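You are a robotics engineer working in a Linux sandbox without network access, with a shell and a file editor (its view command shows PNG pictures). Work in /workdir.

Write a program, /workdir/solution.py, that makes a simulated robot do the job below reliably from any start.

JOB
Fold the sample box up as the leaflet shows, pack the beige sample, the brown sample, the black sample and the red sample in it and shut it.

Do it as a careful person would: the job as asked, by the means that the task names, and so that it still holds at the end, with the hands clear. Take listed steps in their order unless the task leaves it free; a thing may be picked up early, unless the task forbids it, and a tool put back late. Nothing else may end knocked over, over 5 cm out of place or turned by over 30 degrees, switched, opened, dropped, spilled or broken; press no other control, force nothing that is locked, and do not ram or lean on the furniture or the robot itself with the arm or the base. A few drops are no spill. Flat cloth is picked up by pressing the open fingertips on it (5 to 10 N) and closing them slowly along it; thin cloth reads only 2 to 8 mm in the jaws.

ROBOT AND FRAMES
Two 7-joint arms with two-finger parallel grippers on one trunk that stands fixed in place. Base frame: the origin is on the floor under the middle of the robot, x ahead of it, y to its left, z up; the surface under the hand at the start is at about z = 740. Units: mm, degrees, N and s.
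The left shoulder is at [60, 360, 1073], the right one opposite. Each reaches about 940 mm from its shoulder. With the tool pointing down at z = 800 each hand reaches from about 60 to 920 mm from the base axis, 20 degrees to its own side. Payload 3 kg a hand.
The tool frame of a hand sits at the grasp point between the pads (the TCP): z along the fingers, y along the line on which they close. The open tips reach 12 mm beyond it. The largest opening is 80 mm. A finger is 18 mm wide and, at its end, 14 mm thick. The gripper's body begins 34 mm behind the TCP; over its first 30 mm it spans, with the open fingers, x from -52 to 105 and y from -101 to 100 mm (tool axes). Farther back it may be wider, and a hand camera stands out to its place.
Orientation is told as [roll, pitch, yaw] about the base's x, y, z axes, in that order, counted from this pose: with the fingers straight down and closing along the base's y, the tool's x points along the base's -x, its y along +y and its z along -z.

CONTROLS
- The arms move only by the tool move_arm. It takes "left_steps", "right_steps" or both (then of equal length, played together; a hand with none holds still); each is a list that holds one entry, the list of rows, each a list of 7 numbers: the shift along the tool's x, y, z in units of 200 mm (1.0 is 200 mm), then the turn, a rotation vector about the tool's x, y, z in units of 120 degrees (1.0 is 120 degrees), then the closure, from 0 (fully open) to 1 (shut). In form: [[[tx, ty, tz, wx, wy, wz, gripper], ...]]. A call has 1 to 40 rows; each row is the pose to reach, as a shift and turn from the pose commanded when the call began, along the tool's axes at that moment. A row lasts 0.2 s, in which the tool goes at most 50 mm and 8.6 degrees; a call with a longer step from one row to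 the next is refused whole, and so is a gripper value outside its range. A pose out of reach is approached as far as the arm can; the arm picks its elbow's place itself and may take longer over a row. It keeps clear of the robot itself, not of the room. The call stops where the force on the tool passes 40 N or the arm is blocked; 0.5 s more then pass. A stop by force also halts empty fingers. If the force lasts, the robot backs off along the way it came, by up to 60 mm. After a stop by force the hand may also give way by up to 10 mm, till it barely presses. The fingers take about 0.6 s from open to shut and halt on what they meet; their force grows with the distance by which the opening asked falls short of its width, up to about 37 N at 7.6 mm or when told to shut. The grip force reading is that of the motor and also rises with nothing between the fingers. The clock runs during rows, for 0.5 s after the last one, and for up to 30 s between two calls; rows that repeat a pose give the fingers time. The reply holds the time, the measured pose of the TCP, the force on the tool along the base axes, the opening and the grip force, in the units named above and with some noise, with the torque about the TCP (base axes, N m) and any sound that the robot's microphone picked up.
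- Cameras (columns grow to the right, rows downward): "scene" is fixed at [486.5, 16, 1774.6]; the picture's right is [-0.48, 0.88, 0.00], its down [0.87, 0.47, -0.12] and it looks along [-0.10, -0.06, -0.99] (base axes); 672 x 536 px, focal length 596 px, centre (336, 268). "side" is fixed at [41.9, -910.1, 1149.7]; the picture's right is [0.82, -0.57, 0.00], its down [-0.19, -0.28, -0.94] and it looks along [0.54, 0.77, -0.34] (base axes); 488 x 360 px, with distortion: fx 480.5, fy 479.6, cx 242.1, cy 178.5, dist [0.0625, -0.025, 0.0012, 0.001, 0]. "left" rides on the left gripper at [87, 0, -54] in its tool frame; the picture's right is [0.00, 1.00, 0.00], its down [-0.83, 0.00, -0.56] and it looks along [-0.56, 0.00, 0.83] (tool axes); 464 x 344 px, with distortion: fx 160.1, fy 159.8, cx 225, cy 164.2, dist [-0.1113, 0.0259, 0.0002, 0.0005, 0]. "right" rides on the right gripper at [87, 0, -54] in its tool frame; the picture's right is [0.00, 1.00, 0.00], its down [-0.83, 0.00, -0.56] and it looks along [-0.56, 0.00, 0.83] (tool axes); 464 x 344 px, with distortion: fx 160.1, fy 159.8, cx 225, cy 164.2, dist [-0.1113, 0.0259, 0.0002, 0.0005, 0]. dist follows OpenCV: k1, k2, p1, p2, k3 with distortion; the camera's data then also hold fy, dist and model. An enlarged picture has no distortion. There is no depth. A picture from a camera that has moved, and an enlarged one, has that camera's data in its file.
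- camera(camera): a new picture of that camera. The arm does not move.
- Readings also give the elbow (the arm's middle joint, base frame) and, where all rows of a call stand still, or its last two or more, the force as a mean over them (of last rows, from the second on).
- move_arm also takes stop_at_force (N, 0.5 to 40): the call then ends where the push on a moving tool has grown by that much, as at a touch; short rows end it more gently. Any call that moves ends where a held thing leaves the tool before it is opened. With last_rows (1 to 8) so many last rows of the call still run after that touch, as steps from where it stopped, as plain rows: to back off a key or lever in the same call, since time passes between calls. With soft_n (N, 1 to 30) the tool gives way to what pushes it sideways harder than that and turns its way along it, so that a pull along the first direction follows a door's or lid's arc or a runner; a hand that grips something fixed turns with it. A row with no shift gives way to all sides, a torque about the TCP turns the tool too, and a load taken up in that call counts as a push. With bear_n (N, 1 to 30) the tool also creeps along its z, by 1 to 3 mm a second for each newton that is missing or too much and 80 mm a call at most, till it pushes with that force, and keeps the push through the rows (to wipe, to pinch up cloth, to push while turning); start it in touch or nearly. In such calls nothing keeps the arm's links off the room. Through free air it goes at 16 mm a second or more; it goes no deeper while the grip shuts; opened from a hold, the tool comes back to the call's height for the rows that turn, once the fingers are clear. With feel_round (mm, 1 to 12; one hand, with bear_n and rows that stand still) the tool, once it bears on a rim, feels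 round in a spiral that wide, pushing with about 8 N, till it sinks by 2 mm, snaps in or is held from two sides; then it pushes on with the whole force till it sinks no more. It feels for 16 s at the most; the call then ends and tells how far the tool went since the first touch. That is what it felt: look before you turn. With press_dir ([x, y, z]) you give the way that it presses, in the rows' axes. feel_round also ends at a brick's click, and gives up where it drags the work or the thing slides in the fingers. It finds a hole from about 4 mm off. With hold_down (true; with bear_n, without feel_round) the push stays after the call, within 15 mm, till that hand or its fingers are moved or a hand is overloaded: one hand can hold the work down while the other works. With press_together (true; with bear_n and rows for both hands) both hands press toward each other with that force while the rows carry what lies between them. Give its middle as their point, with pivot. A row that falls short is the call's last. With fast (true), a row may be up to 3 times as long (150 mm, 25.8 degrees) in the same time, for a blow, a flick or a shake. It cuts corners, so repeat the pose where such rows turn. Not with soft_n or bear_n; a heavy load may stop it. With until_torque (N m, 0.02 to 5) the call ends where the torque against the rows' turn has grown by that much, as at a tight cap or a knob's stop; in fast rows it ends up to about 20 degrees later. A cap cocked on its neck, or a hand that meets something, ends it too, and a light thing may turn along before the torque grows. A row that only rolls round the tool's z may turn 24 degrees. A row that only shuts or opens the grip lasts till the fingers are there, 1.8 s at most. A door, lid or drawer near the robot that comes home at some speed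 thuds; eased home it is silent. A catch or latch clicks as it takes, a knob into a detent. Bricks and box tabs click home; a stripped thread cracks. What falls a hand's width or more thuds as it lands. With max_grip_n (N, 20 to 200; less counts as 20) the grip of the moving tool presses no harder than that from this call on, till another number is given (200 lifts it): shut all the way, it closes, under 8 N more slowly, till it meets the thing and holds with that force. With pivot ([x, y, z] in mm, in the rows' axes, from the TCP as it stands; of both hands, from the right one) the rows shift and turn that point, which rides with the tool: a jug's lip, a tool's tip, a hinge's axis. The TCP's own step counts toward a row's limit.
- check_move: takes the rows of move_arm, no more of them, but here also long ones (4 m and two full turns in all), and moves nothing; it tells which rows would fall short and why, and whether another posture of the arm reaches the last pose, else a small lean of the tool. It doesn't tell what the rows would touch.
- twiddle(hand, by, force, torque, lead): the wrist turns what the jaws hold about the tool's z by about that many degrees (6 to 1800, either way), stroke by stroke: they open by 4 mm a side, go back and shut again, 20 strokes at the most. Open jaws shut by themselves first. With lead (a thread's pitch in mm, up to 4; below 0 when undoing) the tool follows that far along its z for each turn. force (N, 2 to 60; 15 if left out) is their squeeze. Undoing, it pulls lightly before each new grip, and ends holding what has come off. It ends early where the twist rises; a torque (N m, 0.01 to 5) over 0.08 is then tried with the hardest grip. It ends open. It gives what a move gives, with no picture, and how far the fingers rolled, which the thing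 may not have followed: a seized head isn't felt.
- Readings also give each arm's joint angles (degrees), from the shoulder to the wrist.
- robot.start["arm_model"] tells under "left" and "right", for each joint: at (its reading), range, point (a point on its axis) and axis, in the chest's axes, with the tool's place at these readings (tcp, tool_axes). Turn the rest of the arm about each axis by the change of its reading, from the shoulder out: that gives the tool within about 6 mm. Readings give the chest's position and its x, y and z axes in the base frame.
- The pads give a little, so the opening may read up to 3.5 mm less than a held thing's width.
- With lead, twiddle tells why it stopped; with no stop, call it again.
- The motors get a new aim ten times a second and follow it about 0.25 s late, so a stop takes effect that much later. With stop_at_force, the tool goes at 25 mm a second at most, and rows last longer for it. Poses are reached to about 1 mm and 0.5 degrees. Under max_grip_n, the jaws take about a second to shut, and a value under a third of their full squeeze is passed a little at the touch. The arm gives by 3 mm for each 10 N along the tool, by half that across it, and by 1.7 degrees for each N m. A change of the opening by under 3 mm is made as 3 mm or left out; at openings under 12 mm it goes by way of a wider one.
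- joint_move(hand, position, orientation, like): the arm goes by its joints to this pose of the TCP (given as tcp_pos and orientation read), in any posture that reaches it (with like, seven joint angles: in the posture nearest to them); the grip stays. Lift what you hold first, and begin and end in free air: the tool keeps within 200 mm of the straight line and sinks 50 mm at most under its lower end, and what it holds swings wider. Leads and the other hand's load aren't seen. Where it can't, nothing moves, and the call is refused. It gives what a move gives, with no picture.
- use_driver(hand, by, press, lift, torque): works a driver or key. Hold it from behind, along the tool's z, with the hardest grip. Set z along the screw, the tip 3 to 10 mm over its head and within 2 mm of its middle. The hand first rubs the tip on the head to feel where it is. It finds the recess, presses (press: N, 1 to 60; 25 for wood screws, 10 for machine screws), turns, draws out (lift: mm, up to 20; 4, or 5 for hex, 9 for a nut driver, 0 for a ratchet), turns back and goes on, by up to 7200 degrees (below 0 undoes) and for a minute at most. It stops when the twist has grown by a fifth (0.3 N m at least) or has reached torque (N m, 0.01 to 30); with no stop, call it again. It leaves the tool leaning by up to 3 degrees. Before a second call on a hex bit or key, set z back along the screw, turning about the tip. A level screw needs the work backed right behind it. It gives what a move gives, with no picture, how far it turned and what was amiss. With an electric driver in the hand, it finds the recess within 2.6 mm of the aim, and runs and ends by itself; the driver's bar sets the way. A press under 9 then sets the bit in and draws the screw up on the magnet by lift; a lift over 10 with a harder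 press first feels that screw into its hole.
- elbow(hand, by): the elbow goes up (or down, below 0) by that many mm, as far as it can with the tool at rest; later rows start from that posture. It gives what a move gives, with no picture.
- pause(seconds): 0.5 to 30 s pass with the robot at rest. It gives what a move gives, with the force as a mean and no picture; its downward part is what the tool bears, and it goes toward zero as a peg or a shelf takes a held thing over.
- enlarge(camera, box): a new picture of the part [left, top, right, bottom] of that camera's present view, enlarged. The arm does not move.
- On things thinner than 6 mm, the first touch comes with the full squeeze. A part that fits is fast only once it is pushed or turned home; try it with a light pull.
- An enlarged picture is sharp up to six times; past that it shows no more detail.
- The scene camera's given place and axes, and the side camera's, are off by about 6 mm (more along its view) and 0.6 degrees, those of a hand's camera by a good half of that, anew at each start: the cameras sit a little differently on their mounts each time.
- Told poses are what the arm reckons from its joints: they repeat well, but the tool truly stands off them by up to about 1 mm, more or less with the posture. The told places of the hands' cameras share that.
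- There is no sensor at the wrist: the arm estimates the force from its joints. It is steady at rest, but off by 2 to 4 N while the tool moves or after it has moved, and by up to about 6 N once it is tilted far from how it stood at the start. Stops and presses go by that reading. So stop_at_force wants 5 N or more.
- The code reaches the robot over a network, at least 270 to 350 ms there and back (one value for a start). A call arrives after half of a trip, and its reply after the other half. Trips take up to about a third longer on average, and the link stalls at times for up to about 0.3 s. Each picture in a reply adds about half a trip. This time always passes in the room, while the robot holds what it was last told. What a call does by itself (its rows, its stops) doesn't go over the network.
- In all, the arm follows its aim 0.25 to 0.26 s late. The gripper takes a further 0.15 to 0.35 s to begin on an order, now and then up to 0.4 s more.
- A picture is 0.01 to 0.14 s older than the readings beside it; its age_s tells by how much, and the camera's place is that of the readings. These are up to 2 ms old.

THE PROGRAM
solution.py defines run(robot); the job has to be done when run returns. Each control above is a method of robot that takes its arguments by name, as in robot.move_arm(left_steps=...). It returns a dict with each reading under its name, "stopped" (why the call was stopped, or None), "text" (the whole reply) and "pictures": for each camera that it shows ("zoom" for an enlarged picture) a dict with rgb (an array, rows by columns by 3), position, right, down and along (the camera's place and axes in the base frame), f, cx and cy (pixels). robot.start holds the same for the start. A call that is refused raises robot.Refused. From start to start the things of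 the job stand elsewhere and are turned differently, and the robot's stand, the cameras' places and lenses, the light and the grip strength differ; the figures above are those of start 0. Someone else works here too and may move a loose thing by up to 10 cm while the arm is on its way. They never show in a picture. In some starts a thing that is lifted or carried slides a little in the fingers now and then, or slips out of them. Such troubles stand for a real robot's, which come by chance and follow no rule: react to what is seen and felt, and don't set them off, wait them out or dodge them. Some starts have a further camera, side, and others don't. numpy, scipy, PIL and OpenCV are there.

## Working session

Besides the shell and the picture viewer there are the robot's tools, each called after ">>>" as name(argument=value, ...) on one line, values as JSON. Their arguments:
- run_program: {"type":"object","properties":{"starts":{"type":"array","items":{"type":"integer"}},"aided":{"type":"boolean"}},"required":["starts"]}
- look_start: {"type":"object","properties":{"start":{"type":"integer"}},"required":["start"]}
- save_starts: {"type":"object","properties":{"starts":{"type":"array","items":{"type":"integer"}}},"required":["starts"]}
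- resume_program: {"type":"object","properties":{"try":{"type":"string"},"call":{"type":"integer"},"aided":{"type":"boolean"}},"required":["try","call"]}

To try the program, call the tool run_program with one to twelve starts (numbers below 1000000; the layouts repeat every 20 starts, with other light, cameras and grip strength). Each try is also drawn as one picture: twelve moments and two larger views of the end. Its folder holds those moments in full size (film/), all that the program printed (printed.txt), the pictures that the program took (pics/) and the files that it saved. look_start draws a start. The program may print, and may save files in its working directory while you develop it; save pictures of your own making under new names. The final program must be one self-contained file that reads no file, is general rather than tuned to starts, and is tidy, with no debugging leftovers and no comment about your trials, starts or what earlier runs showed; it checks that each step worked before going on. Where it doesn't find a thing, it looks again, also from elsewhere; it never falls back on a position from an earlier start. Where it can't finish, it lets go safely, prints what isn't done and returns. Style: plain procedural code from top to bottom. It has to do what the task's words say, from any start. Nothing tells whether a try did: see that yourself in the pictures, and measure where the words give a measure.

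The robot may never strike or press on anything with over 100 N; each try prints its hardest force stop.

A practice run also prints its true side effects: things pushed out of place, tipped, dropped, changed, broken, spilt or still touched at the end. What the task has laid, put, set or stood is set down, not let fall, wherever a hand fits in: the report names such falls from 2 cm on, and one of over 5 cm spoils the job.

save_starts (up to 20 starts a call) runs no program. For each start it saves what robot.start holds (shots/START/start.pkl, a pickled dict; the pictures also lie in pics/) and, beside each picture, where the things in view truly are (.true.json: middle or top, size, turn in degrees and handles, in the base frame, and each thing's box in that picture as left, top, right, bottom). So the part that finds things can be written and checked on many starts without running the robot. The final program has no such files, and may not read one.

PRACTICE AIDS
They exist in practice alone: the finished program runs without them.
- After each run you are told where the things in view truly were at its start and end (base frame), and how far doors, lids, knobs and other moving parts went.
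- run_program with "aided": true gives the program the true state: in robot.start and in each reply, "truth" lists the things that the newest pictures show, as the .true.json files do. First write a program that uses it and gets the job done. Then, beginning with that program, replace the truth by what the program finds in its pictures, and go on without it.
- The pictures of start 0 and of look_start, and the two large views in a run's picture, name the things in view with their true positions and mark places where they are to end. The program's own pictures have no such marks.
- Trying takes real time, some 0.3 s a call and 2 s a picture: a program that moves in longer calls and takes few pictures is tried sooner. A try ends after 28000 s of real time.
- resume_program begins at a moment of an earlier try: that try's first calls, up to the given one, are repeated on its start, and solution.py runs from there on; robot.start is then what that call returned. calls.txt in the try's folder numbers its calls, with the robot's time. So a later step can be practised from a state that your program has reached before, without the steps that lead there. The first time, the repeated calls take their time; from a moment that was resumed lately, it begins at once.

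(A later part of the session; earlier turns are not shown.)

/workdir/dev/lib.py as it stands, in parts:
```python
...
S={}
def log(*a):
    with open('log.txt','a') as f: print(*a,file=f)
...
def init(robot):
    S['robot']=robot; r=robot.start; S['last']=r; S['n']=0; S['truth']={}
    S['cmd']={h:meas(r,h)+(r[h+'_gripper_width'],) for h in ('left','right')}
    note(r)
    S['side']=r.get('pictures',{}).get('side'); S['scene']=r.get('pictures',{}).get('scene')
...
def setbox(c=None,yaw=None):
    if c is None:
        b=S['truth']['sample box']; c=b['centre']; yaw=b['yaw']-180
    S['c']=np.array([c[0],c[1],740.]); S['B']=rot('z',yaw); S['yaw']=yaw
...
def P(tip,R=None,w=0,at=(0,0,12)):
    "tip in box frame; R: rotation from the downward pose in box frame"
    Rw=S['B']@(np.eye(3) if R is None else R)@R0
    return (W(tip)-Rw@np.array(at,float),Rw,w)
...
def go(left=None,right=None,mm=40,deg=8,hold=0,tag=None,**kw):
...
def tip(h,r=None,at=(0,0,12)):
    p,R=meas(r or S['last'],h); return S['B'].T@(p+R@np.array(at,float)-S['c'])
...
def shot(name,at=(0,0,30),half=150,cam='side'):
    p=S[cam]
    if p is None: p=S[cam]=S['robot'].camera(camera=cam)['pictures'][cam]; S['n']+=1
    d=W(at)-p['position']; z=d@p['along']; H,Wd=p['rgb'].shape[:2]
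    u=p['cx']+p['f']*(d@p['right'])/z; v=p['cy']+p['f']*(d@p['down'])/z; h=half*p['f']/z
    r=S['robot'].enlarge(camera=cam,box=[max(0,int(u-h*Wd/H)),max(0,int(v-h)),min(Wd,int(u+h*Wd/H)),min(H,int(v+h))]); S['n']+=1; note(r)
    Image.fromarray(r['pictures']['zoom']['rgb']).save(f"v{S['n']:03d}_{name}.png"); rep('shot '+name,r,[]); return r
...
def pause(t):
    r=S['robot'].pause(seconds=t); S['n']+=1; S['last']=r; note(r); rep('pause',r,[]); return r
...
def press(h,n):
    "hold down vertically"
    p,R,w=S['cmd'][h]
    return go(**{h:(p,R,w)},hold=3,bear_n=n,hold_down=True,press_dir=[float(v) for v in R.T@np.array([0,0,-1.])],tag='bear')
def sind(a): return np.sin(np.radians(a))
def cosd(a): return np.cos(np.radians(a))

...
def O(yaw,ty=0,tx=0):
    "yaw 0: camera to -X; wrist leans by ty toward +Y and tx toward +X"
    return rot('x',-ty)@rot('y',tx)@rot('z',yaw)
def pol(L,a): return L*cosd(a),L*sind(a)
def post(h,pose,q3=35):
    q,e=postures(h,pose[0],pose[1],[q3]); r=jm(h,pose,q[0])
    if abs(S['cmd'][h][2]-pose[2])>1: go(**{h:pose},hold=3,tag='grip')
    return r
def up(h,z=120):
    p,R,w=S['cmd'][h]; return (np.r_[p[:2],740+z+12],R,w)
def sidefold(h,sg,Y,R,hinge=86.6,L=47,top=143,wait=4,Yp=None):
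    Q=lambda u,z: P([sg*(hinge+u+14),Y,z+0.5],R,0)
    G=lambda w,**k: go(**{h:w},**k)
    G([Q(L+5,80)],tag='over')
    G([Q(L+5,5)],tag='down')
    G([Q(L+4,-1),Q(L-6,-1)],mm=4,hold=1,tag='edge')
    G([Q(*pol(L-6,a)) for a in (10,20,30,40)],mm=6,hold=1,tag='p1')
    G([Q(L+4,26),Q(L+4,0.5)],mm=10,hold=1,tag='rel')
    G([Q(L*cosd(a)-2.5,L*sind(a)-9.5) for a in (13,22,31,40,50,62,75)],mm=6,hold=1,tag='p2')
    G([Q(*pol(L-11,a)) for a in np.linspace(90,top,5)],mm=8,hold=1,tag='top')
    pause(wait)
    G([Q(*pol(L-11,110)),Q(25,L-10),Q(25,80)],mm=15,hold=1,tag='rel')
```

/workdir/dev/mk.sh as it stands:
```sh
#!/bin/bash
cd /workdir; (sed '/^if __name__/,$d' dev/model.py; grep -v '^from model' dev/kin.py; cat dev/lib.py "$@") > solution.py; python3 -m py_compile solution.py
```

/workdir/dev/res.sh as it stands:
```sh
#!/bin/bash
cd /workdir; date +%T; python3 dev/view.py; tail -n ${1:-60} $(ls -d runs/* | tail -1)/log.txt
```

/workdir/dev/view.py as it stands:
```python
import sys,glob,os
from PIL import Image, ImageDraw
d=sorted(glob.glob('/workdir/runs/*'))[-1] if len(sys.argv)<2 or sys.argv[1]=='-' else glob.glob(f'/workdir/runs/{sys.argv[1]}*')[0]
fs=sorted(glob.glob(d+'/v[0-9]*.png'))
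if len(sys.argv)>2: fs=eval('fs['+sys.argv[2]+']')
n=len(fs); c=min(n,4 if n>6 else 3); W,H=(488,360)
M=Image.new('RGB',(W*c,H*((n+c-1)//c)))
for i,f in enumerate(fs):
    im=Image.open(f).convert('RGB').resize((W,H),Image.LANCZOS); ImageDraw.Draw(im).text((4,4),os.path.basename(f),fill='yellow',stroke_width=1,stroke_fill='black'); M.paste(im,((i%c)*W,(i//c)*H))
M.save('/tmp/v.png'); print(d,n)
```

```bash
cd /workdir
python3 - <<'E'
s=open('dev/lib.py').read()
s=s[:s.index('def sidefold')]
s+='''
def move_box(d):
    S['c']=S['c']+S['B']@np.array(d,float)
def truebox():
    r=S['last']; b=[t for t in r.get('truth') or [] if t['name']=='sample box']
    if b: setbox(b[0]['centre'],b[0]['yaw']-180)
def hold(h,X,Y,R,w=80,n=28,z0=3.7):
    go(**{h:[P([X,Y,70],R,w),P([X,Y,10],R,w)]},tag='low')
    go(**{h:P([X,Y,z0-0.44*n],R,w)},mm=4,hold=2,tag='hold')
def sidefold(h,sg,Y,R,hinge=86.6,L=47,top=143,wait=4):
    Q=lambda u,z: P([sg*(hinge+u+14),Y,z+0.5],R,0)
    G=lambda w,**k: go(**{h:w},**k)
    G([Q(L+7,80),Q(L+7,5)],tag='over')
    G([Q(L+6,-0.7)],mm=4,tag='down')
    G([Q(L-10,-0.7)],mm=3,stop_at_force=5,tag='edge')
    hinge=sg*tip(h)[0]-14-L; log('hinge',hinge)
    G([Q(L-5,-0.7)]+[Q(*pol(L-6,a)) for a in (10,20,30,40,48)],mm=6,hold=1,tag='p1')
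    G([Q(L+4,30),Q(L+4,0.5)],mm=10,hold=1,tag='rel')
    G([Q(L*cosd(a)-3.5,max(0.5,L*sind(a)-11)) for a in (15,22,31,40,50,62,75)],mm=6,hold=1,tag='p2')
    G([Q(*pol(L-11,a)) for a in np.linspace(90,top,5)],mm=8,hold=1,tag='top')
    pause(wait)
    G([Q(*pol(L-11,110)),Q(25,L-10),Q(25,80)],mm=15,hold=1,tag='rel')
def ear(h,sx,sy,R,top=135,wait=1):
    def E(a,r=38,z=27): return P([sx*(91-r*sind(a)),sy*(78.2+r*cosd(a)),z],R,0)
    go(**{h:[up(h,80),E(-42,z=80),E(-42)]},tag='at ear')
    go(**{h:[E(a) for a in np.linspace(-25,top,11)]},mm=12,hold=1+5*wait,tag='eartop')
    go(**{h:[E(top-40),E(top-40,z=80)]},mm=15,hold=1,tag='rel')
'''
open('dev/lib.py','w').write(s)
E
cat > dev/e1.py <<'E'
def run(robot):
    init(robot); setbox(); S['both']=1
    HL=O(0,0,10); RR=O(90,-5); RL=O(-90,5)
    post('right',P([150,-55,120],RR,0))
    post('left',P([0,95,120],HL,80))
    hold('left',0,95,HL)
    sidefold('right',1,-55,RR,top=144,wait=6)
    sidefold('right',-1,-55,RR,top=144,wait=6)
    truebox()
    ear('right',-1,-1,RR,130)
    ear('right',1,-1,RR,135)
    go(right=[up('right',120),P([60,-130,120],RR,0)],tag='away')
    go(left=[up('left',30),up('left',120),P([0,200,120],HL,80)],tag='away')
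    truebox()
    post('left',P([100,130,120],RL,0))
    post('right',P([0,-110,120],HL,80))
    hold('right',0,-110,HL,n=20)
    ear('left',1,1,RL,135)
    ear('left',-1,1,RL,130)
    go(left=[up('left',120),P([-50,200,120],RL,0)],tag='away')
    go(right=[up('right',30),up('right',80)],tag='away')
    shot('ears',(0,0,40),170)
    shot('ears',(0,0,40),170,'scene')
E
dev/mk.sh dev/e1.py
```

```text
(no output)
```

>>> run_program(starts=[18], aided=true)

```text
start 18: the program ran to its end; ended at 127 s after 47 calls; force stops 1, the hardest at 40 N; side effects: none; picture: runs/017_start18/film.png
truly, at the start (base frame, mm): sample box middle [500.0, -123.0, 741.0], turned 166.0 degrees; sample middle [681.0, 218.0, 749.0], turned 77.0 degrees; sample box inside top [500.0, -125.0, 743.0], turned 166.0 degrees; sample middle [537.0, 168.0, 749.0], turned 127.0 degrees; sample middle [688.0, 109.0, 749.0], turned -169.0 degrees; sample middle [444.0, 159.0, 749.0], turned -108.0 degrees; sample box back wall middle [476.0, -226.0, 741.0], turned to -0.0 degrees (shut 90.0, open 0.0); sample box right back ear middle [369.0, -200.0, 741.0], turned to 0.0 degrees (shut 90.0, open 0.0); sample box left back ear middle [583.0, -251.0, 741.0], turned to 0.0 degrees (shut 90.0, open 0.0); sample box right side middle [393.0, -98.0, 741.0], turned to -0.0 degrees (shut 90.0, open 0.0); sample box left side middle [607.0, -149.0, 741.0], turned to 0.0 degrees (shut 90.0, open 0.0); sample box lid middle [452.0, -323.0, 741.0], turned to -0.0 degrees (shut 90.0, open 0.0); sample box front wall middle [525.0, -21.0, 741.0], turned to -0.0 degrees (shut 90.0, open 0.0); sample box right lid wing middle [354.0, -303.0, 741.0], turned to 0.0 degrees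 (shut 90.0, open 0.0); sample box left lid wing middle [549.0, -349.0, 741.0], turned to 0.0 degrees (shut 90.0, open 0.0); sample box wall top middle [531.0, 5.0, 741.0], turned to -0.0 degrees (shut 90.0, open 0.0)
truly, at the end (base frame, mm): sample box middle [519.0, -129.0, 741.0], turned 166.0 degrees; sample middle [681.0, 218.0, 749.0], turned 77.0 degrees; sample box inside top [518.0, -130.0, 743.0], turned 166.0 degrees; sample middle [537.0, 168.0, 749.0], turned 127.0 degrees; sample middle [688.0, 109.0, 749.0], turned -169.0 degrees; sample middle [444.0, 159.0, 749.0], turned -108.0 degrees; sample box back wall middle [493.0, -231.0, 741.0], turned to -0.0 degrees (shut 90.0, open 0.0); sample box lid middle [468.0, -327.0, 741.0], turned to 0.0 degrees (shut 90.0, open 0.0); sample box left back ear middle [599.0, -257.0, 742.0], turned to 0.0 degrees (shut 90.0, open 0.0); sample box right back ear middle [386.0, -203.0, 742.0], turned to 0.1 degrees (shut 90.0, open 0.0); sample box inner wall middle [558.0, 25.0, 742.0], turned to 0.2 degrees (shut 90.0, open 0.0); sample box wall top middle [552.0, -1.0, 742.0], turned to -0.2 degrees (shut 90.0, open 0.0); sample box left lid wing middle [564.0, -355.0, 742.0], turned to 0.1 degrees (shut 90.0, open 0.0); sample box right lid wing middle [370.0, -305.0, 742.0], turned to 0.1 degrees (shut 90.0, open 0.0); sample box front wall middle [545.0, -27.0, 742.0], turned to 0.1 degrees (shut 90.0, open 0.0); sample box right front ear middle [439.0, 3.0, 742.0], turned to 0.7 degrees (shut 90.0, open 0.0)
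truly, parts that move: sample box back wall turns from 90 (shut) to 0 (open) degrees: -0 at the start, -0.1 to -0 on the way, -0 at the end; sample box right back ear turns from 90 (shut) to 0 (open) degrees: 0 at the start, 0 to 0.1 on the way, 0.1 at the end; sample box left back ear turns from 90 (shut) to 0 (open) degrees: 0 at the start, 0 to 0 on the way, 0 at the end; sample box right side turns from 90 (shut) to 0 (open) degrees: -0 at the start, -0 to 0.3 on the way, 0.3 at the end; sample box left side turns from 90 (shut) to 0 (open) degrees: 0 at the start, 0 to 0.8 on the way, 0.7 at the end; sample box lid turns from 90 (shut) to 0 (open) degrees: -0 at the start, -0 to -0 on the way, 0 at the end; sample box front wall turns from 90 (shut) to 0 (open) degrees: -0 at the start, -0 to 0.1 on the way, 0.1 at the end; sample box right lid wing turns from 90 (shut) to 0 (open) degrees: 0 at the start, 0 to 0.1 on the way, 0.1 at the end
```

```bash
cd /workdir; dev/res.sh 70 | cut -c1-230
```

```text
22:57:49
/workdir/runs/017_start18 2
[1] jm 2.6 L F[-0.9  1.6 -1.8] R tip[150.2 -54.6 120. ] err[0.2 0.3 0. ] F[1.6 0.7 0.1] w79.9 g0 |   box[0. 0. 1.] dy0 tilt0 | 
[2] grip 5.1 L F[-0.9  1.6 -1.8] R tip[150.3 -54.8 119.9] err[ 0.3  0.1 -0.1] F[ 1.8  0.8 -0.3] w0.0 g19 |   box[0. 0. 1.] dy0 tilt0 | 
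[3] jm 7.4 L tip[  0.1  94.8 119.7] err[ 0.2 -0.2 -0.3] F[-0.6  0.5 -0.6] w79.9 g0 R F[ 0.   0.2 -0.4] |   box[0. 0. 1.] dy0 tilt0 | 
[4] low 9.3 L tip[-0.5 95.2  9.5] err[-0.5  0.2 -0.5] F[ 0.1 -0.6 -1.3] w79.9 g0 R F[0.3 0.2 0.5] |   box[0. 0. 1.] dy0 tilt0 | 
[5] hold 11.5 L tip[ 1.8 94.3  4.1] err[ 1.7 -0.7 12.7] F[-10.3   4.8  27.7] w79.9 g0 R F[-0.3  0.2  0.7] |   box[ 1.2 -0.7  1. ] dy0 tilt0 | 
[6] over 13.1 L F[-9.   4.  26.4] R tip[154.5 -55.2   5.7] err[-0.1 -0.2  0.2] F[ 0.5 -0.8  0.3] w0.0 g19 |   box[ 2.4 -1.5  1. ] dy0 tilt0 | 
[7] down 15.1 L F[-9.2  4.3 27.1] R tip[153.  -55.2   1.1] err[-0.5 -0.2  1.3] F[-1.9 -2.8  4.5] w0.0 g19 |   box[ 2.4 -1.5  1. ] dy0 tilt0 | 
[8] edge 16.5 L F[-0.5 -0.   0.6] R tip[152.  -55.1   0.9] err[0. 0. 0.] F[-0.6 -0.1  3. ] w0.0 g19 |   box[ 2.4 -1.5  1. ] dy0 tilt0 | stopped in row 3 (right hand): the force on the tool changed by as much as was asked; the 
hinge 91.03101075699638
[9] p1 20.3 L F[-1.3  0.2  1. ] R tip[133.6 -54.6  29.9] err[ 1.2  0.4 -1. ] F[ 1.7  0.3 -0.5] w0.0 g18 |   box[0. 0. 2.] dy0 tilt0 | 
[10] rel 22.6 L F[-0.4  0.9 -2.9] R tip[156.4 -54.6   1.2] err[0. 0. 0.] F[-0.5  0.2  0. ] w0.0 g0 |   box[ 0.2 -1.   1. ] dy0 tilt0 | stopped in row 7 (right hand): the force on the tool passed its limit at 40 N (the reading
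[11] p2 26.3 L F[-0.4  0.7 -2.9] R tip[114.7 -55.6  34.6] err[ 1.  -0.6 -0.3] F[ 2.1 -0.5 -1.1] w0.0 g0 |   box[-1.  -0.2  2. ] dy-1 tilt0 | 
[12] top 29.4 L F[-0.4  0.9 -3. ] R tip[ 76.3 -54.6  21.6] err[ 0.4  0.4 -0. ] F[ 1.2 -0.8  0.2] w0.0 g0 |   box[-1.  -0.2  2. ] dy-1 tilt0 | 
[13] pause 36.3 L F[-0.6  1.  -3. ] R F[ 1.2 -0.7  0.2] |   box[-1.  -0.2  2. ] dy-1 tilt0 | 
[14] rel 39.0 L F[-0.9  0.2 -3.7] R tip[130.5 -54.8  80.5] err[0.5 0.2 0. ] F[ 0.8  0.5 -1. ] w0.0 g0 |   box[0. 0. 2.] dy-1 tilt0 | 
[15] over 42.4 L F[ 0.2 -0.1 -2. ] R tip[-154.8  -55.2    5.7] err[-0.2 -0.3  0.2] F[0.5 0.  0.3] w0.0 g0 |   box[ 0.2 -1.   2. ] dy-1 tilt0 | 
[16] down 43.7 L F[-0.  -0.4 -1.7] R tip[-152.9  -55.4   -0.7] err[ 0.7 -0.4 -0.5] F[2.2 0.  0.6] w0.0 g0 |   box[ 0.2 -1.   2. ] dy-1 tilt0 | 
[17] edge 45.8 L F[-0.  -0.4 -1.8] R tip[-137.2  -55.4   -0.4] err[ 0.5 -0.4 -0.2] F[ 0.2 -0.1 -0.7] w0.0 g0 |   box[11.6 -1.2  2. ] dy0 tilt0 | 
hinge 76.15693247935982
[18] p1 48.9 L F[-0.2 -0.7 -1.7] R tip[-117.3  -55.9   31. ] err[ 0.3 -0.9  0.1] F[-0.2  0.  -2.2] w0.0 g0 |   box[17.7 -0.7  2. ] dy0 tilt0 | 
[19] rel 51.2 L F[-1.  -0.7 -1.5] R tip[-140.6  -55.     1. ] err[ 0.5 -0.   0. ] F[ 0.2 -0.6 -0.3] w0.0 g0 |   box[17.7 -0.7  1. ] dy0 tilt0 | 
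[20] p2 54.9 L F[-0.8 -0.7 -1.1] R tip[-97.9 -55.5  35.3] err[ 0.9 -0.5  0.4] F[-0.  -0.4 -0.2] w0.0 g0 |   box[18.7 -0.5  2. ] dy0 tilt0 | 
[21] top 58.0 L F[-0.7 -0.7 -1.5] R tip[-60.5 -55.3  21.8] err[ 0.6 -0.3  0.2] F[ 0.5  0.3 -0.3] w0.0 g0 |   box[18.7 -0.5  2. ] dy0 tilt0 | 
[22] pause 64.9 L F[-0.6 -0.8 -1.4] R F[ 0.5  0.2 -0.2] |   box[18.7 -0.5  2. ] dy0 tilt0 | 
[23] rel 67.7 L F[-0.7 -1.2 -1.5] R tip[-115.   -55.3   80.8] err[ 0.2 -0.3  0.3] F[ 0.5  0.2 -1.5] w0.0 g0 |   box[18.7 -0.5  2. ] dy0 tilt0 | 
[24] at ear 69.8 L F[ 0.3 -0.8 -3.3] R tip[-115.8 -106.2   27.3] err[0.6 0.2 0.3] F[0.7 0.2 0.6] w0.0 g0 |   box[ 0.2 -1.   1. ] dy0 tilt0 | 
[25] eartop 74.0 L F[ 0.1 -1.2 -2.6] R tip[-61.4 -54.   26.9] err[ 0.5 -0.3 -0.1] F[ 1.1 -0.4  0. ] w0.0 g0 |   box[ 0.2 -1.   2. ] dy0 tilt0 | 
[26] rel 76.3 L F[ 0.5 -0.2 -2.7] R tip[-52.7 -78.9  79.3] err[ 0.3 -0.8 -0.7] F[ 0.4 -1.1 -0.9] w0.0 g0 |   box[ 0.2 -1.   2. ] dy0 tilt0 | 
[27] at ear 78.8 L F[ 1.6 -2.  -2.6] R tip[ 117.2 -106.6   26.9] err[ 0.8 -0.2 -0.1] F[ 0.5 -0.2  0.4] w0.0 g0 |   box[ 0.2 -1.   2. ] dy0 tilt0 | 
[28] eartop 83.1 L F[ 1.2 -1.8 -2.6] R tip[ 64.4 -51.9  27.2] err[ 0.3 -0.6  0.2] F[ 0.5 -0.7 -1.1] w0.0 g0 |   box[ 1.2 -0.7  2. ] dy0 tilt0 | 
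[29] rel 85.4 L F[ 0.8 -1.7 -2.4] R tip[ 54.2 -75.2  79.8] err[ 1.  -0.3 -0.2] F[0.5 0.1 0.2] w0.0 g0 |   box[ 1.2 -0.7  2. ] dy0 tilt0 | 
[30] away 87.0 L F[ 0.7 -1.8 -2.3] R tip[  59.9 -129.7  119.8] err[-0.1  0.3 -0.3] F[0.5 0.8 0.7] w0.0 g0 |   box[ 1.2 -0.7  2. ] dy0 tilt0 | 
[31] away 89.3 L tip[  1.6 198.6 133.2] err[ 1.5 -1.3 13.2] F[-0.3 -1.3 -3.1] w79.9 g0 R F[ 0.8 -0.1 -0.7] |   box[ 1.2 -0.7  2. ] dy0 tilt0 | 
[32] jm 92.4 L tip[100.  129.8 120.5] err[ 0.  -0.3  0.5] F[-0.6  1.6 -2. ] w79.9 g0 R F[ 0.6  0.6 -0.5] |   box[0. 0. 2.] dy0 tilt0 | 
[33] grip 95.0 L tip[100.2 129.8 120.1] err[ 0.2 -0.2  0.1] F[-1.   1.4 -1.3] w0.0 g19 R F[ 0.6  0.5 -0.6] |   box[0. 0. 2.] dy0 tilt0 | 
[34] jm 98.0 L F[-1.5 -1.1 -0.9] R tip[  -0.2 -109.9  120.2] err[-0.2  0.1  0.2] F[1.2 0.1 0.1] w0.0 g0 |   box[0. 0. 2.] dy0 tilt0 | 
[35] grip 100.6 L F[-1.1 -1.4 -0.9] R tip[  -0. -110.  120.] err[-0.  0. -0.] F[1.8 0.  0.3] w79.9 g0 |   box[0. 0. 2.] dy0 tilt0 | 
[36] low 102.3 L F[-1.8 -0.6 -1.1] R tip[   0.4 -110.6    9.7] err[ 0.4 -0.6 -0.3] F[1.3 0.  0.4] w79.9 g0 |   box[0. 0. 2.] dy0 tilt0 | 
[37] hold 104.5 L F[-1.6 -0.4 -1. ] R tip[   0.9 -109.6    4.2] err[0.8 0.3 9.3] F[-3.4 -3.4 23.9] w79.9 g0 |   box[0. 0. 1.] dy0 tilt0 | 
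[38] at ear 106.1 L tip[115.7 106.2  27.9] err[-0.7 -0.3  0.9] F[-0.2 -0.  -1.4] w0.0 g19 R F[-3.3 -2.9 24.3] |   box[0. 0. 1.] dy0 tilt0 | 
[39] eartop 110.4 L tip[63.2 51.3 27.4] err[-0.9 -0.   0.4] F[-0.4  1.9 -2.7] w0.0 g19 R F[-3.4 -3.5 24.3] |   box[0. 0. 1.] dy0 tilt0 | 
[40] rel 112.7 L tip[53.  74.6 80.3] err[-0.2 -0.3  0.3] F[-1.7 -0.5 -1.4] w0.0 g19 R F[-3.7 -3.5 24.8] |   box[0. 0. 1.] dy0 tilt0 | 
[41] at ear 115.2 L tip[-116.7  106.3   26.8] err[-0.3 -0.1 -0.2] F[-0.6 -0.9 -2.8] w0.0 g19 R F[-4.1 -3.5 25.6] |   box[0. 0. 1.] dy0 tilt0 | 
[42] eartop 119.4 L tip[-62.1  53.6  27. ] err[-0.2 -0.2  0. ] F[-2.  -0.4 -2. ] w0.0 g19 R F[-3.3 -3.6 24.7] |   box[0. 0. 1.] dy0 tilt0 | 
[43] rel 121.7 L tip[-53.3  78.1  80.1] err[-0.3 -0.1  0.1] F[-0.2 -0.  -2.9] w0.0 g19 R F[-3.1 -3.6 24.5] |   box[-0.2  1.   1. ] dy0 tilt0 | 
[44] away 123.8 L tip[-50.5 199.7 120. ] err[-0.5 -0.3  0. ] F[ 0.3 -1.2 -1.3] w0.0 g18 R F[-3.7 -4.5 24.9] |   box[-0.2  1.   1. ] dy0 tilt0 | 
[45] away 125.3 L F[-1.   0.5 -2. ] R tip[  -0.3 -109.8   79.6] err[-0.3  0.2 -0.6] F[ 0.9 -0.3  0.4] w79.9 g0 |   box[0. 0. 1.] dy0 tilt0 | 
[46] shot ears  |   box[0. 0. 1.] dy0 tilt0 | 
[47] shot ears  |   box[0. 0. 1.] dy0 tilt0 | 
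```

```bash
cd /workdir
python3 - <<'E'
s=open('dev/lib.py').read()
s=s[:s.index('def hold(')]
s+='''
NM={'sF':'left side','sN':'right side','efF':'left front ear','efN':'right front ear','ebF':'left back ear','ebN':'right back ear','fw':'front wall','top':'wall top','in':'inner wall','bw':'back wall','lid':'lid','flap':'lid flap','wF':'left lid wing','wN':'right lid wing'}
class Abort(Exception): pass
def need(k,lo,hi=999):
    a=S['truth'].get('sample box '+NM[k],{}).get('now')
    if a is not None and not lo<=a<=hi: log('ABORT',k,a); raise Abort()
def hold(h,X,Y,R,w=80,n=28,z0=3.7):
    go(**{h:[P([X,Y,max(z0+3,70)],R,w),P([X,Y,z0+5],R,w)]},tag='low'); f0=np.array(S['last'][h+'_ft_force'])
    go(**{h:P([X,Y,z0-0.3*n],R,w)},mm=3,tag='in')
    r=press(h,n)
    f=np.array(r[h+'_ft_force'])-f0; f[2]=0
    if np.linalg.norm(f)>3:
        p,Rr,w=S['cmd'][h]
        go(**{h:(p+0.3*f,Rr,w)},hold=3,bear_n=n,hold_down=True,press_dir=[float(v) for v in Rr.T@np.array([0,0,-1.])],tag='ease')
def sidefold(h,sg,Y,R,hinge=86.6,L=47,top=143,wait=4,key=None):
    z0=0
    Q=lambda u,z: P([sg*(hinge+u+14),Y,z+z0],R,0)
    G=lambda w,**k: go(**{h:w},**k)
    G([Q(L+7,80),Q(L+7,6)],tag='over')
    G([Q(L+7,-5)],mm=3,stop_at_force=5,tag='table'); z0=tip(h)[2]
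    G([Q(L+7,0.3),Q(L-10,0.3)],mm=3,stop_at_force=5,tag='edge')
    hinge=sg*tip(h)[0]-14-L; log('hinge',hinge)
    G([Q(L-5,0.2)]+[Q(*pol(L-5.5,a)) for a in (10,20,30,40,48)],mm=6,hold=1,tag='p1')
    G([Q(L+4,30),Q(L+4,4)],mm=10,hold=1,tag='rel')
    need(key,12)
    G([Q(L*cosd(a)-3.5,max(2,L*sind(a)-11)) for a in (15,22,31,40,50,62,75)],mm=6,hold=1,tag='p2')
    G([Q(*pol(L-11,a)) for a in np.linspace(90,top,5)],mm=8,hold=1,tag='top')
    pause(wait)
    G([Q(*pol(L-11,110)),Q(25,L-10),Q(25,80)],mm=15,hold=1,tag='rel')
def ear(h,sx,sy,R,top=135,wait=1):
    def E(a,r=38,z=27): return P([sx*(91-r*sind(a)),sy*(78.2+r*cosd(a)),z],R,0)
    go(**{h:[up(h,80),E(-42,z=80),E(-42)]},tag='at ear')
    go(**{h:[E(a) for a in np.linspace(-25,top,11)]},mm=12,hold=1+5*wait,tag='eartop')
    go(**{h:[E(top-40),E(top-40,z=80)]},mm=15,hold=1,tag='rel')
def run(robot):
    try: main(robot)
    except Abort: pass
'''
open('dev/lib.py','w').write(s)
s=open('dev/e1.py').read().replace('def run(','def main(').replace('top=144,wait=6)\n    sidefold','top=144,wait=6,key="sF")\n    sidefold').replace('top=144,wait=6)\n','top=144,wait=6,key="sN")\n')
open('dev/e1.py','w').write(s)
E
dev/mk.sh dev/e1.py
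```

```text
(no output)
```

>>> run_program(starts=[18], aided=true)

```text
start 18: the program ran to its end; ended at 133 s after 51 calls; force stops 1, the hardest at 42 N; side effects: none; picture: runs/018_start18/film.png
truly, at the start (base frame, mm): sample box middle [500.0, -123.0, 741.0], turned 166.0 degrees; sample middle [681.0, 218.0, 749.0], turned 77.0 degrees; sample box inside top [500.0, -125.0, 743.0], turned 166.0 degrees; sample middle [537.0, 168.0, 749.0], turned 127.0 degrees; sample middle [688.0, 109.0, 749.0], turned -169.0 degrees; sample middle [444.0, 159.0, 749.0], turned -108.0 degrees; sample box back wall middle [476.0, -226.0, 741.0], turned to -0.0 degrees (shut 90.0, open 0.0); sample box right back ear middle [369.0, -200.0, 741.0], turned to 0.0 degrees (shut 90.0, open 0.0); sample box left back ear middle [583.0, -251.0, 741.0], turned to 0.0 degrees (shut 90.0, open 0.0); sample box right side middle [393.0, -98.0, 741.0], turned to -0.0 degrees (shut 90.0, open 0.0); sample box left side middle [607.0, -149.0, 741.0], turned to 0.0 degrees (shut 90.0, open 0.0); sample box lid middle [452.0, -323.0, 741.0], turned to -0.0 degrees (shut 90.0, open 0.0); sample box front wall middle [525.0, -21.0, 741.0], turned to -0.0 degrees (shut 90.0, open 0.0); sample box right lid wing middle [354.0, -303.0, 741.0], turned to 0.0 degrees (shut 90.0, open 0.0); sample box left lid wing middle [549.0, -349.0, 741.0], turned to 0.0 degrees (shut 90.0, open 0.0); sample box wall top middle [531.0, 5.0, 741.0], turned to -0.0 degrees (shut 90.0, open 0.0)
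truly, at the end (base frame, mm): sample box middle [545.0, -111.0, 741.0], turned 173.0 degrees; sample middle [681.0, 218.0, 749.0], turned 77.0 degrees; sample box inside top [545.0, -113.0, 743.0], turned 173.0 degrees; sample middle [537.0, 168.0, 749.0], turned 127.0 degrees; sample middle [688.0, 109.0, 749.0], turned -169.0 degrees; sample middle [444.0, 159.0, 749.0], turned -108.0 degrees; sample box back wall middle [532.0, -215.0, 742.0], turned to 0.0 degrees (shut 90.0, open 0.0); sample box right back ear middle [445.0, -204.0, 765.0], turned to 9.6 degrees (shut 90.0, open 0.0); sample box left back ear middle [626.0, -226.0, 764.0], turned to -0.7 degrees (shut 90.0, open 0.0); sample box lid middle [520.0, -315.0, 742.0], turned to -0.0 degrees (shut 90.0, open 0.0); sample box inner wall middle [565.0, 46.0, 743.0], turned to 1.3 degrees (shut 90.0, open 0.0); sample box right side middle [454.0, -100.0, 764.0], turned to 76.2 degrees (shut 90.0, open 0.0); sample box left side middle [639.0, -123.0, 764.0], turned to 70.8 degrees (shut 90.0, open 0.0); sample box wall top middle [561.0, 20.0, 742.0], turned to 1.3 degrees (shut 90.0, open 0.0); sample box right front ear middle [492.0, -23.0, 771.0], turned to 84.5 degrees (shut 90.0, open 0.0); sample box right lid wing middle [420.0, -306.0, 742.0], turned to 0.2 degrees (shut 90.0, open 0.0)
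truly, parts that move: sample box back wall turns from 90 (shut) to 0 (open) degrees: -0 at the start, -0.2 to 0.1 on the way, 0 at the end; sample box right back ear turns from 90 (shut) to 0 (open) degrees: 0 at the start, -20.3 to 12.6 on the way, 9.6 at the end; sample box left back ear turns from 90 (shut) to 0 (open) degrees: 0 at the start, -5.7 to 0 on the way, -0.7 at the end; sample box right side turns from 90 (shut) to 0 (open) degrees: -0 at the start, -0 to 143.4 on the way, 76.2 at the end; sample box left side turns from 90 (shut) to 0 (open) degrees: 0 at the start, 0 to 137.2 on the way, 70.8 at the end; sample box lid turns from 90 (shut) to 0 (open) degrees: -0 at the start, -0 to 0.1 on the way, -0 at the end; sample box front wall turns from 90 (shut) to 0 (open) degrees: -0 at the start, -0.1 to 0.1 on the way, -0 at the end; sample box right lid wing turns from 90 (shut) to 0 (open) degrees: 0 at the start, 0 to 0.2 on the way, 0.2 at the end
```

```bash
cd /workdir; dev/res.sh 70 | cut -c1-200
```

```text
23:02:08
/workdir/runs/018_start18 2
[1] jm 2.6 L F[ 0.6  1.8 -1.4] R tip[150.  -55.4 119.6] err[ 0.  -0.4 -0.4] F[1.4 0.7 0.2] w79.9 g0 |   box[0. 0. 1.] dy0 tilt0 | 
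[2] grip 5.1 L F[ 0.5  1.8 -1.4] R tip[149.8 -55.2 119.7] err[-0.2 -0.2 -0.3] F[1.5 0.7 0.3] w0.0 g19 |   box[0. 0. 1.] dy0 tilt0 | 
[3] jm 7.4 L tip[ -0.1  94.8 119.7] err[-0.2 -0.2 -0.3] F[-0.2  0.1 -0.7] w79.9 g0 R F[1.2 0.1 0.1] |   box[0. 0. 1.] dy0 tilt0 | 
[4] low 9.1 L tip[ 0.1 94.6  9.1] err[ 0.1 -0.4  0.4] F[-0.1 -0.7 -1.5] w79.9 g0 R F[ 1.1 -0.8 -0.3] |   box[0. 0. 1.] dy0 tilt0 | 
[5] in 11.0 L tip[ 1.  94.6  4.2] err[ 0.9 -0.4  8.9] F[-6.8  2.4 18.9] w79.9 g0 R F[ 1.2 -0.6 -0.4] |   box[ 1.2 -0.7  1. ] dy0 tilt0 | 
[6] bear 12.7 L tip[ 1.3 94.5  4.1] err[0. 0. 0.] F[-10.5   4.3  28.4] w79.9 g0 R F[ 1.1 -0.7 -0.3] |   box[ 1.2 -0.7  1. ] dy0 tilt0 | 
[7] ease 14.4 L tip[ 1.3 94.4  3.9] err[0. 0. 0.] F[-1.9 -1.  29. ] w79.9 g0 R F[ 1.2 -0.6 -0.9] |   box[ 1.2 -0.7  1. ] dy0 tilt0 | 
[8] over 16.0 L F[-2.3 -1.1 30. ] R tip[154.6 -55.4   6.6] err[-0.  -0.4  0.6] F[1.7 0.1 0. ] w0.0 g19 |   box[ 1.2 -0.7  1. ] dy0 tilt0 | 
[9] table 17.7 L F[-1.8 -1.2 29. ] R tip[154.4 -54.8   1.5] err[0. 0. 0.] F[ 0.9 -0.2 -0.7] w0.0 g19 |   box[ 1.2 -0.7  1. ] dy0 tilt0 | stopped in row 4 (right hand): the force on the tool changed by
[10] edge 19.6 L F[-2.1 -0.8 29.4] R tip[148.1 -54.7   1.3] err[0. 0. 0.] F[1.8 0.  0.1] w0.0 g19 |   box[ 1.2 -0.7  1. ] dy0 tilt0 | stopped in row 5 (right hand): the force on the tool changed by as
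hinge 87.08478705773192
[11] p1 22.8 L F[-2.7 -0.7 29. ] R tip[132.2 -56.1  32.9] err[ 3.3 -1.1  0.6] F[ 7.  -0.3 -0.3] w0.0 g19 | sF=46  box[ 0.2 -1.   1. ] dy0 tilt0 | 
[12] rel 25.1 L F[-2.4 -0.9 28.3] R tip[152.4 -55.2   5.5] err[ 0.4 -0.2 -0. ] F[1.  0.1 0.2] w0.0 g19 | sF=20  box[ 0.2 -1.   1. ] dy0 tilt0 | 
[13] p2 28.8 L F[-2.7 -0.8 28.9] R tip[110.9 -55.4  35.2] err[ 1.2 -0.4 -0.7] F[ 4.4  1.  -1.6] w0.0 g19 | sF=77  box[ 0.2 -1.   1. ] dy0 tilt0 | 
[14] top 31.8 L F[-2.3 -0.8 28.4] R tip[ 74.8 -55.2  26.8] err[ 2.8 -0.2  4.1] F[5.5 1.1 5.5] w0.0 g19 | sF=136 efF=-3 ebF=-3  box[ 0.2 -1.   1. ] dy0 tilt0 | 
[15] pause 38.7 L F[-2.4 -0.8 28.5] R F[5.1 1.  4.9] | sF=137 efF=-6 ebF=-6  box[ 0.2 -1.   1. ] dy0 tilt0 | 
[16] rel 41.4 L F[-2.4 -0.8 28.6] R tip[126.8 -55.6  81.5] err[ 0.7 -0.7 -0. ] F[ 0.6  0.6 -2.3] w0.0 g19 | sF=80  box[ 0.2 -1.   1. ] dy0 tilt0 | 
[17] over 44.7 L F[-1.9 -1.6 28. ] R tip[-154.5  -55.6    6. ] err[ 0.1 -0.6  0. ] F[ 1.3 -0.3  0. ] w0.0 g18 | sF=80  box[ 0.2 -1.   1. ] dy0 tilt0 | 
[18] table 46.4 L F[-2.7  0.7 26.9] R tip[-153.8  -55.6   -4.4] err[ 0.8 -0.6  0.6] F[0.  0.2 0.2] w0.0 g19 | sF=80  box[ 0.2 -1.   1. ] dy0 tilt0 | 
[19] edge 48.6 L F[-2.5  0.9 27.9] R tip[-146.1  -56.    -3.4] err[0. 0. 0.] F[-0.2  0.5 -0.9] w0.0 g20 | sF=80  box[ 1.5 -1.7  1. ] dy0 tilt0 | stopped in row 6 (right hand): the force on the tool ch
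hinge 85.08629706261996
[20] p1 51.6 L F[-1.8 -0.2 28.1] R tip[-130.6  -56.3   25.7] err[-3.8 -1.3 -0.7] F[-7.1 -3.6  0.9] w0.0 g19 | sF=80 sN=41  box[ 3.4 -1.2  1. ] dy1 tilt0 | 
[21] rel 54.0 L F[-2.3 -0.4 28.8] R tip[-150.4  -54.7   -0.9] err[-0.4  0.3 -0.5] F[ 0.7  0.3 -0.3] w0.0 g19 | sF=80 sN=16  box[ 3.4 -1.2  1. ] dy1 tilt0 | 
[22] p2 57.7 L F[-1.5 -0.8 27.7] R tip[-109.5  -54.7   30.9] err[-1.8  0.3  0.9] F[-4.7 -0.   4.4] w0.0 g19 | sF=80 sN=74  box[ 3.4 -1.2  1. ] dy1 tilt0 | 
[23] top 60.8 L F[-1.1 -0.9 27.6] R tip[-72.7 -54.   20.3] err[-2.8  1.   3.5] F[-6.9  0.7 10.7] w0.0 g19 | sF=80 sN=141 efN=-12 ebN=-12  box[ 3.4 -1.2  1. ] dy1 tilt0 | 
[24] pause 67.6 L F[-0.9 -0.8 27.6] R F[-5.  1.  9.] | sF=80 sN=143 efN=-20 ebN=-20  box[ 3.4 -1.2  1. ] dy1 tilt0 | 
[25] rel 70.3 L F[-1.7 -0.2 28.5] R tip[-124.6  -54.3   75. ] err[-0.6  0.6 -0.6] F[0.7 0.7 0. ] w0.0 g19 | sF=80 sN=84 efN=-7 ebN=-7  box[ 3.4 -1.2  1. ] dy1 tilt0 | 
[26] at ear 72.9 L F[-0.6 -0.5 27.7] R tip[-116.6 -105.8   25.8] err[-0.2  0.6 -1.2] F[0.8 0.5 1.3] w0.0 g19 | sF=80 sN=84 efN=-7 ebN=-7  box[0. 0. 1.] dy0 tilt0 | 
[27] eartop 76.3 L F[ 1.2  0.4 -1.5] R tip[ -56.  -100.4   26. ] err[0. 0. 0.] F[ 0.6 -0.1  1. ] w0.0 g19 | sF=80 sN=92 efN=-7 ebN=13  box[30.  21.3  2. ] dy5 tilt0 | stopped in row 9 (left hand): the
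[28] rel 78.6 L F[ 0.6  0.  -0.9] R tip[-53.7 -78.3  79.8] err[-0.7 -0.1 -0.2] F[ 1.6  0.2 -1.5] w0.0 g19 | sF=80 sN=84 efN=-7 ebN=10  box[36.9 27.   2. ] dy6 tilt0 | 
[29] at ear 81.1 L F[-0.6  0.2 -0.2] R tip[ 115.9 -106.3   26.1] err[-0.5  0.1 -0.9] F[ 0.4 -0.  -0.5] w0.0 g19 | sN=84 efN=-7  box[37.1 26.   2. ] dy6 tilt0 | 
[30] eartop 86.0 L F[-0.4 -0.2 -1.4] R tip[ 62.6 -51.   26.5] err[-1.5  0.3 -0.5] F[ 1.  -0.9  0. ] w0.0 g19 | sF=80 sN=84 efN=-7 ebN=10  box[37.1 26.   2. ] dy6 tilt0 | 
[31] rel 88.2 L F[-0.5 -0.  -2.7] R tip[ 51.9 -74.9  79.4] err[-1.2 -0.  -0.6] F[ 0.8  0.6 -2.5] w0.0 g19 | sN=84 efN=-7 ebN=10  box[37.1 26.   2. ] dy6 tilt0 | 
[32] away 89.9 L F[-0.7  0.3 -3. ] R tip[  59.4 -129.2  119.8] err[-0.6  0.8 -0.2] F[ 0.4  1.1 -0.3] w0.0 g19 | sF=80 sN=84 efN=-7  box[37.1 26.   2. ] dy6 tilt0 | 
[33] away 92.2 L tip[  3.9 212.4 119.8] err[ 3.8 12.6 -0.2] F[ 0.2 -0.1 -2.2] w78.5 g0 R F[ 0.7  0.3 -1. ] | efN=-7 ebN=10  box[37.1 26.   2. ] dy6 tilt0 | 
[34] jm 95.2 L tip[100.6 129.8 120.1] err[ 0.6 -0.2  0.1] F[-0.2 -0.4 -1.8] w78.5 g0 R F[ 0.7  0.3 -0.6] | sF=80 ebN=10  box[0. 0. 2.] dy0 tilt0 | 
[35] grip 97.7 L tip[100.2 130.1 119.8] err[ 0.2  0.  -0.2] F[-0.8 -0.5 -2.2] w0.0 g18 R F[ 0.7  0.3 -0.5] | sF=80 ebN=10  box[0. 0. 2.] dy0 tilt0 | 
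[36] jm 101.6 L F[-0.6 -0.4 -1.3] R tip[  -0.2 -109.8  120.3] err[-0.2  0.2  0.3] F[ 1.4  0.1 -0.4] w0.0 g19 | sF=80 sN=84 ebN=10  box[0. 0. 2.] dy0 tilt0 | 
[37] grip 103.9 L F[-0.8 -0.4 -1.3] R tip[  -0.2 -109.9  120.3] err[-0.2  0.1  0.3] F[ 1.3 -0.  -0.3] w79.9 g0 | sF=80 sN=84 ebN=10  box[0. 0. 2.] dy0 tilt0 | 
[38] low 105.6 L F[-0.5 -0.3 -1.5] R tip[   0.  -109.7    8.7] err[ 0.1  0.3 -0. ] F[1.3 0.5 0.7] w79.9 g0 | sF=80 sN=84 ebN=10  box[0. 0. 2.] dy0 tilt0 | 
[39] in 107.3 L F[-0.1 -0.6 -1.8] R tip[   0.5 -109.6    4.4] err[0.5 0.4 6.7] F[-6.2 -3.3 18. ] w79.9 g0 | sF=80 sN=84 ebN=10  box[1.  0.1 1. ] dy0 tilt0 | 
[40] bear 109.0 L F[-0.2 -0.6 -1.7] R tip[   0.6 -109.5    4.4] err[0. 0. 0.] F[-6.  -1.4 20.3] w79.9 g0 | sF=80 sN=84 ebN=10  box[1.  0.1 1. ] dy0 tilt0 | 
[41] ease 110.7 L F[-0.2 -0.6 -1.7] R tip[   0.7 -109.5    4.3] err[0. 0. 0.] F[-1.3 -1.3 21.1] w79.9 g0 | sF=80 sN=84 ebN=10  box[1.  0.1 1. ] dy0 tilt0 | 
[42] at ear 112.4 L tip[116.6 106.   27.4] err[ 0.2 -0.5  0.4] F[-1.7 -0.2 -0.4] w0.0 g18 R F[-0.1 -0.5 18.1] | sF=80 ebN=10  box[1.  0.1 1. ] dy0 tilt0 | 
[43] eartop 116.8 L tip[63.9 51.6 27.3] err[-0.3  0.2  0.3] F[-0.8  0.9 -1.5] w0.0 g17 R F[-1.8 -6.4 20. ] | sF=71 efF=162 ebN=10  box[-3.6 -3.5  1. ] dy2 tilt0 | 
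[44] rel 119.0 L tip[52.8 74.5 79.9] err[-0.4 -0.4 -0.1] F[ 0.7  1.  -1.6] w0.0 g18 R F[-1.7 -6.1 20.3] | sF=71 efF=88 ebN=10  box[-3.6 -3.5  1. ] dy1 tilt0 | 
[45] at ear 121.7 L tip[-117.4  106.    27.1] err[-1.  -0.5  0.1] F[ 0.4  0.6 -1. ] w0.0 g17 R F[-0.9 -5.3 18.7] | sN=84 efN=-4 ebN=10  box[-3.6 -3.5  1. ] dy1 tilt0 | 
[46] eartop 126.0 L tip[-62.3  54.   27.5] err[-0.4  0.2  0.5] F[ 0.3  1.5 -1.4] w0.0 g17 R F[ 2.  -3.7 20.1] | sN=79 efF=88 efN=156 ebN=10  box[ 1.4 -2.9  1. ] dy0 tilt0 | 
[47] rel 128.3 L tip[-53.6  77.8  80.6] err[-0.6 -0.5  0.6] F[-0.7 -0.2 -3.2] w0.0 g17 R F[ 2.  -3.8 20. ] | sN=76 efF=88 efN=84 ebN=10  box[ 1.4 -2.9  1. ] dy0 tilt0 | 
[48] away 130.4 L tip[-51.1 200.2 119.7] err[-1.1  0.2 -0.3] F[ 0.4 -0.8 -2.2] w0.0 g18 R F[ 2.1 -4.1 19.6] | sF=71 sN=76 ebN=10  box[ 1.4 -2.9  1. ] dy0 tilt0 | 
[49] away 132.0 L F[ 0.7  0.2 -1.7] R tip[  -2.  -110.4   71.7] err[-2.6 -0.9 -8.5] F[ 1.7  0.8 -1.4] w79.9 g0 | sF=71 sN=76 efN=84 ebN=10  box[ 0.4 -3.   1. ] dy0 tilt0 | 
[50] shot ears  | sF=71 sN=76 efN=84 ebN=10  box[ 0.4 -3.   1. ] dy0 tilt0 | 
[51] shot ears  | sF=71 sN=76 efN=84 ebN=10  box[ 0.4 -3.   1. ] dy0 tilt0 | 
```

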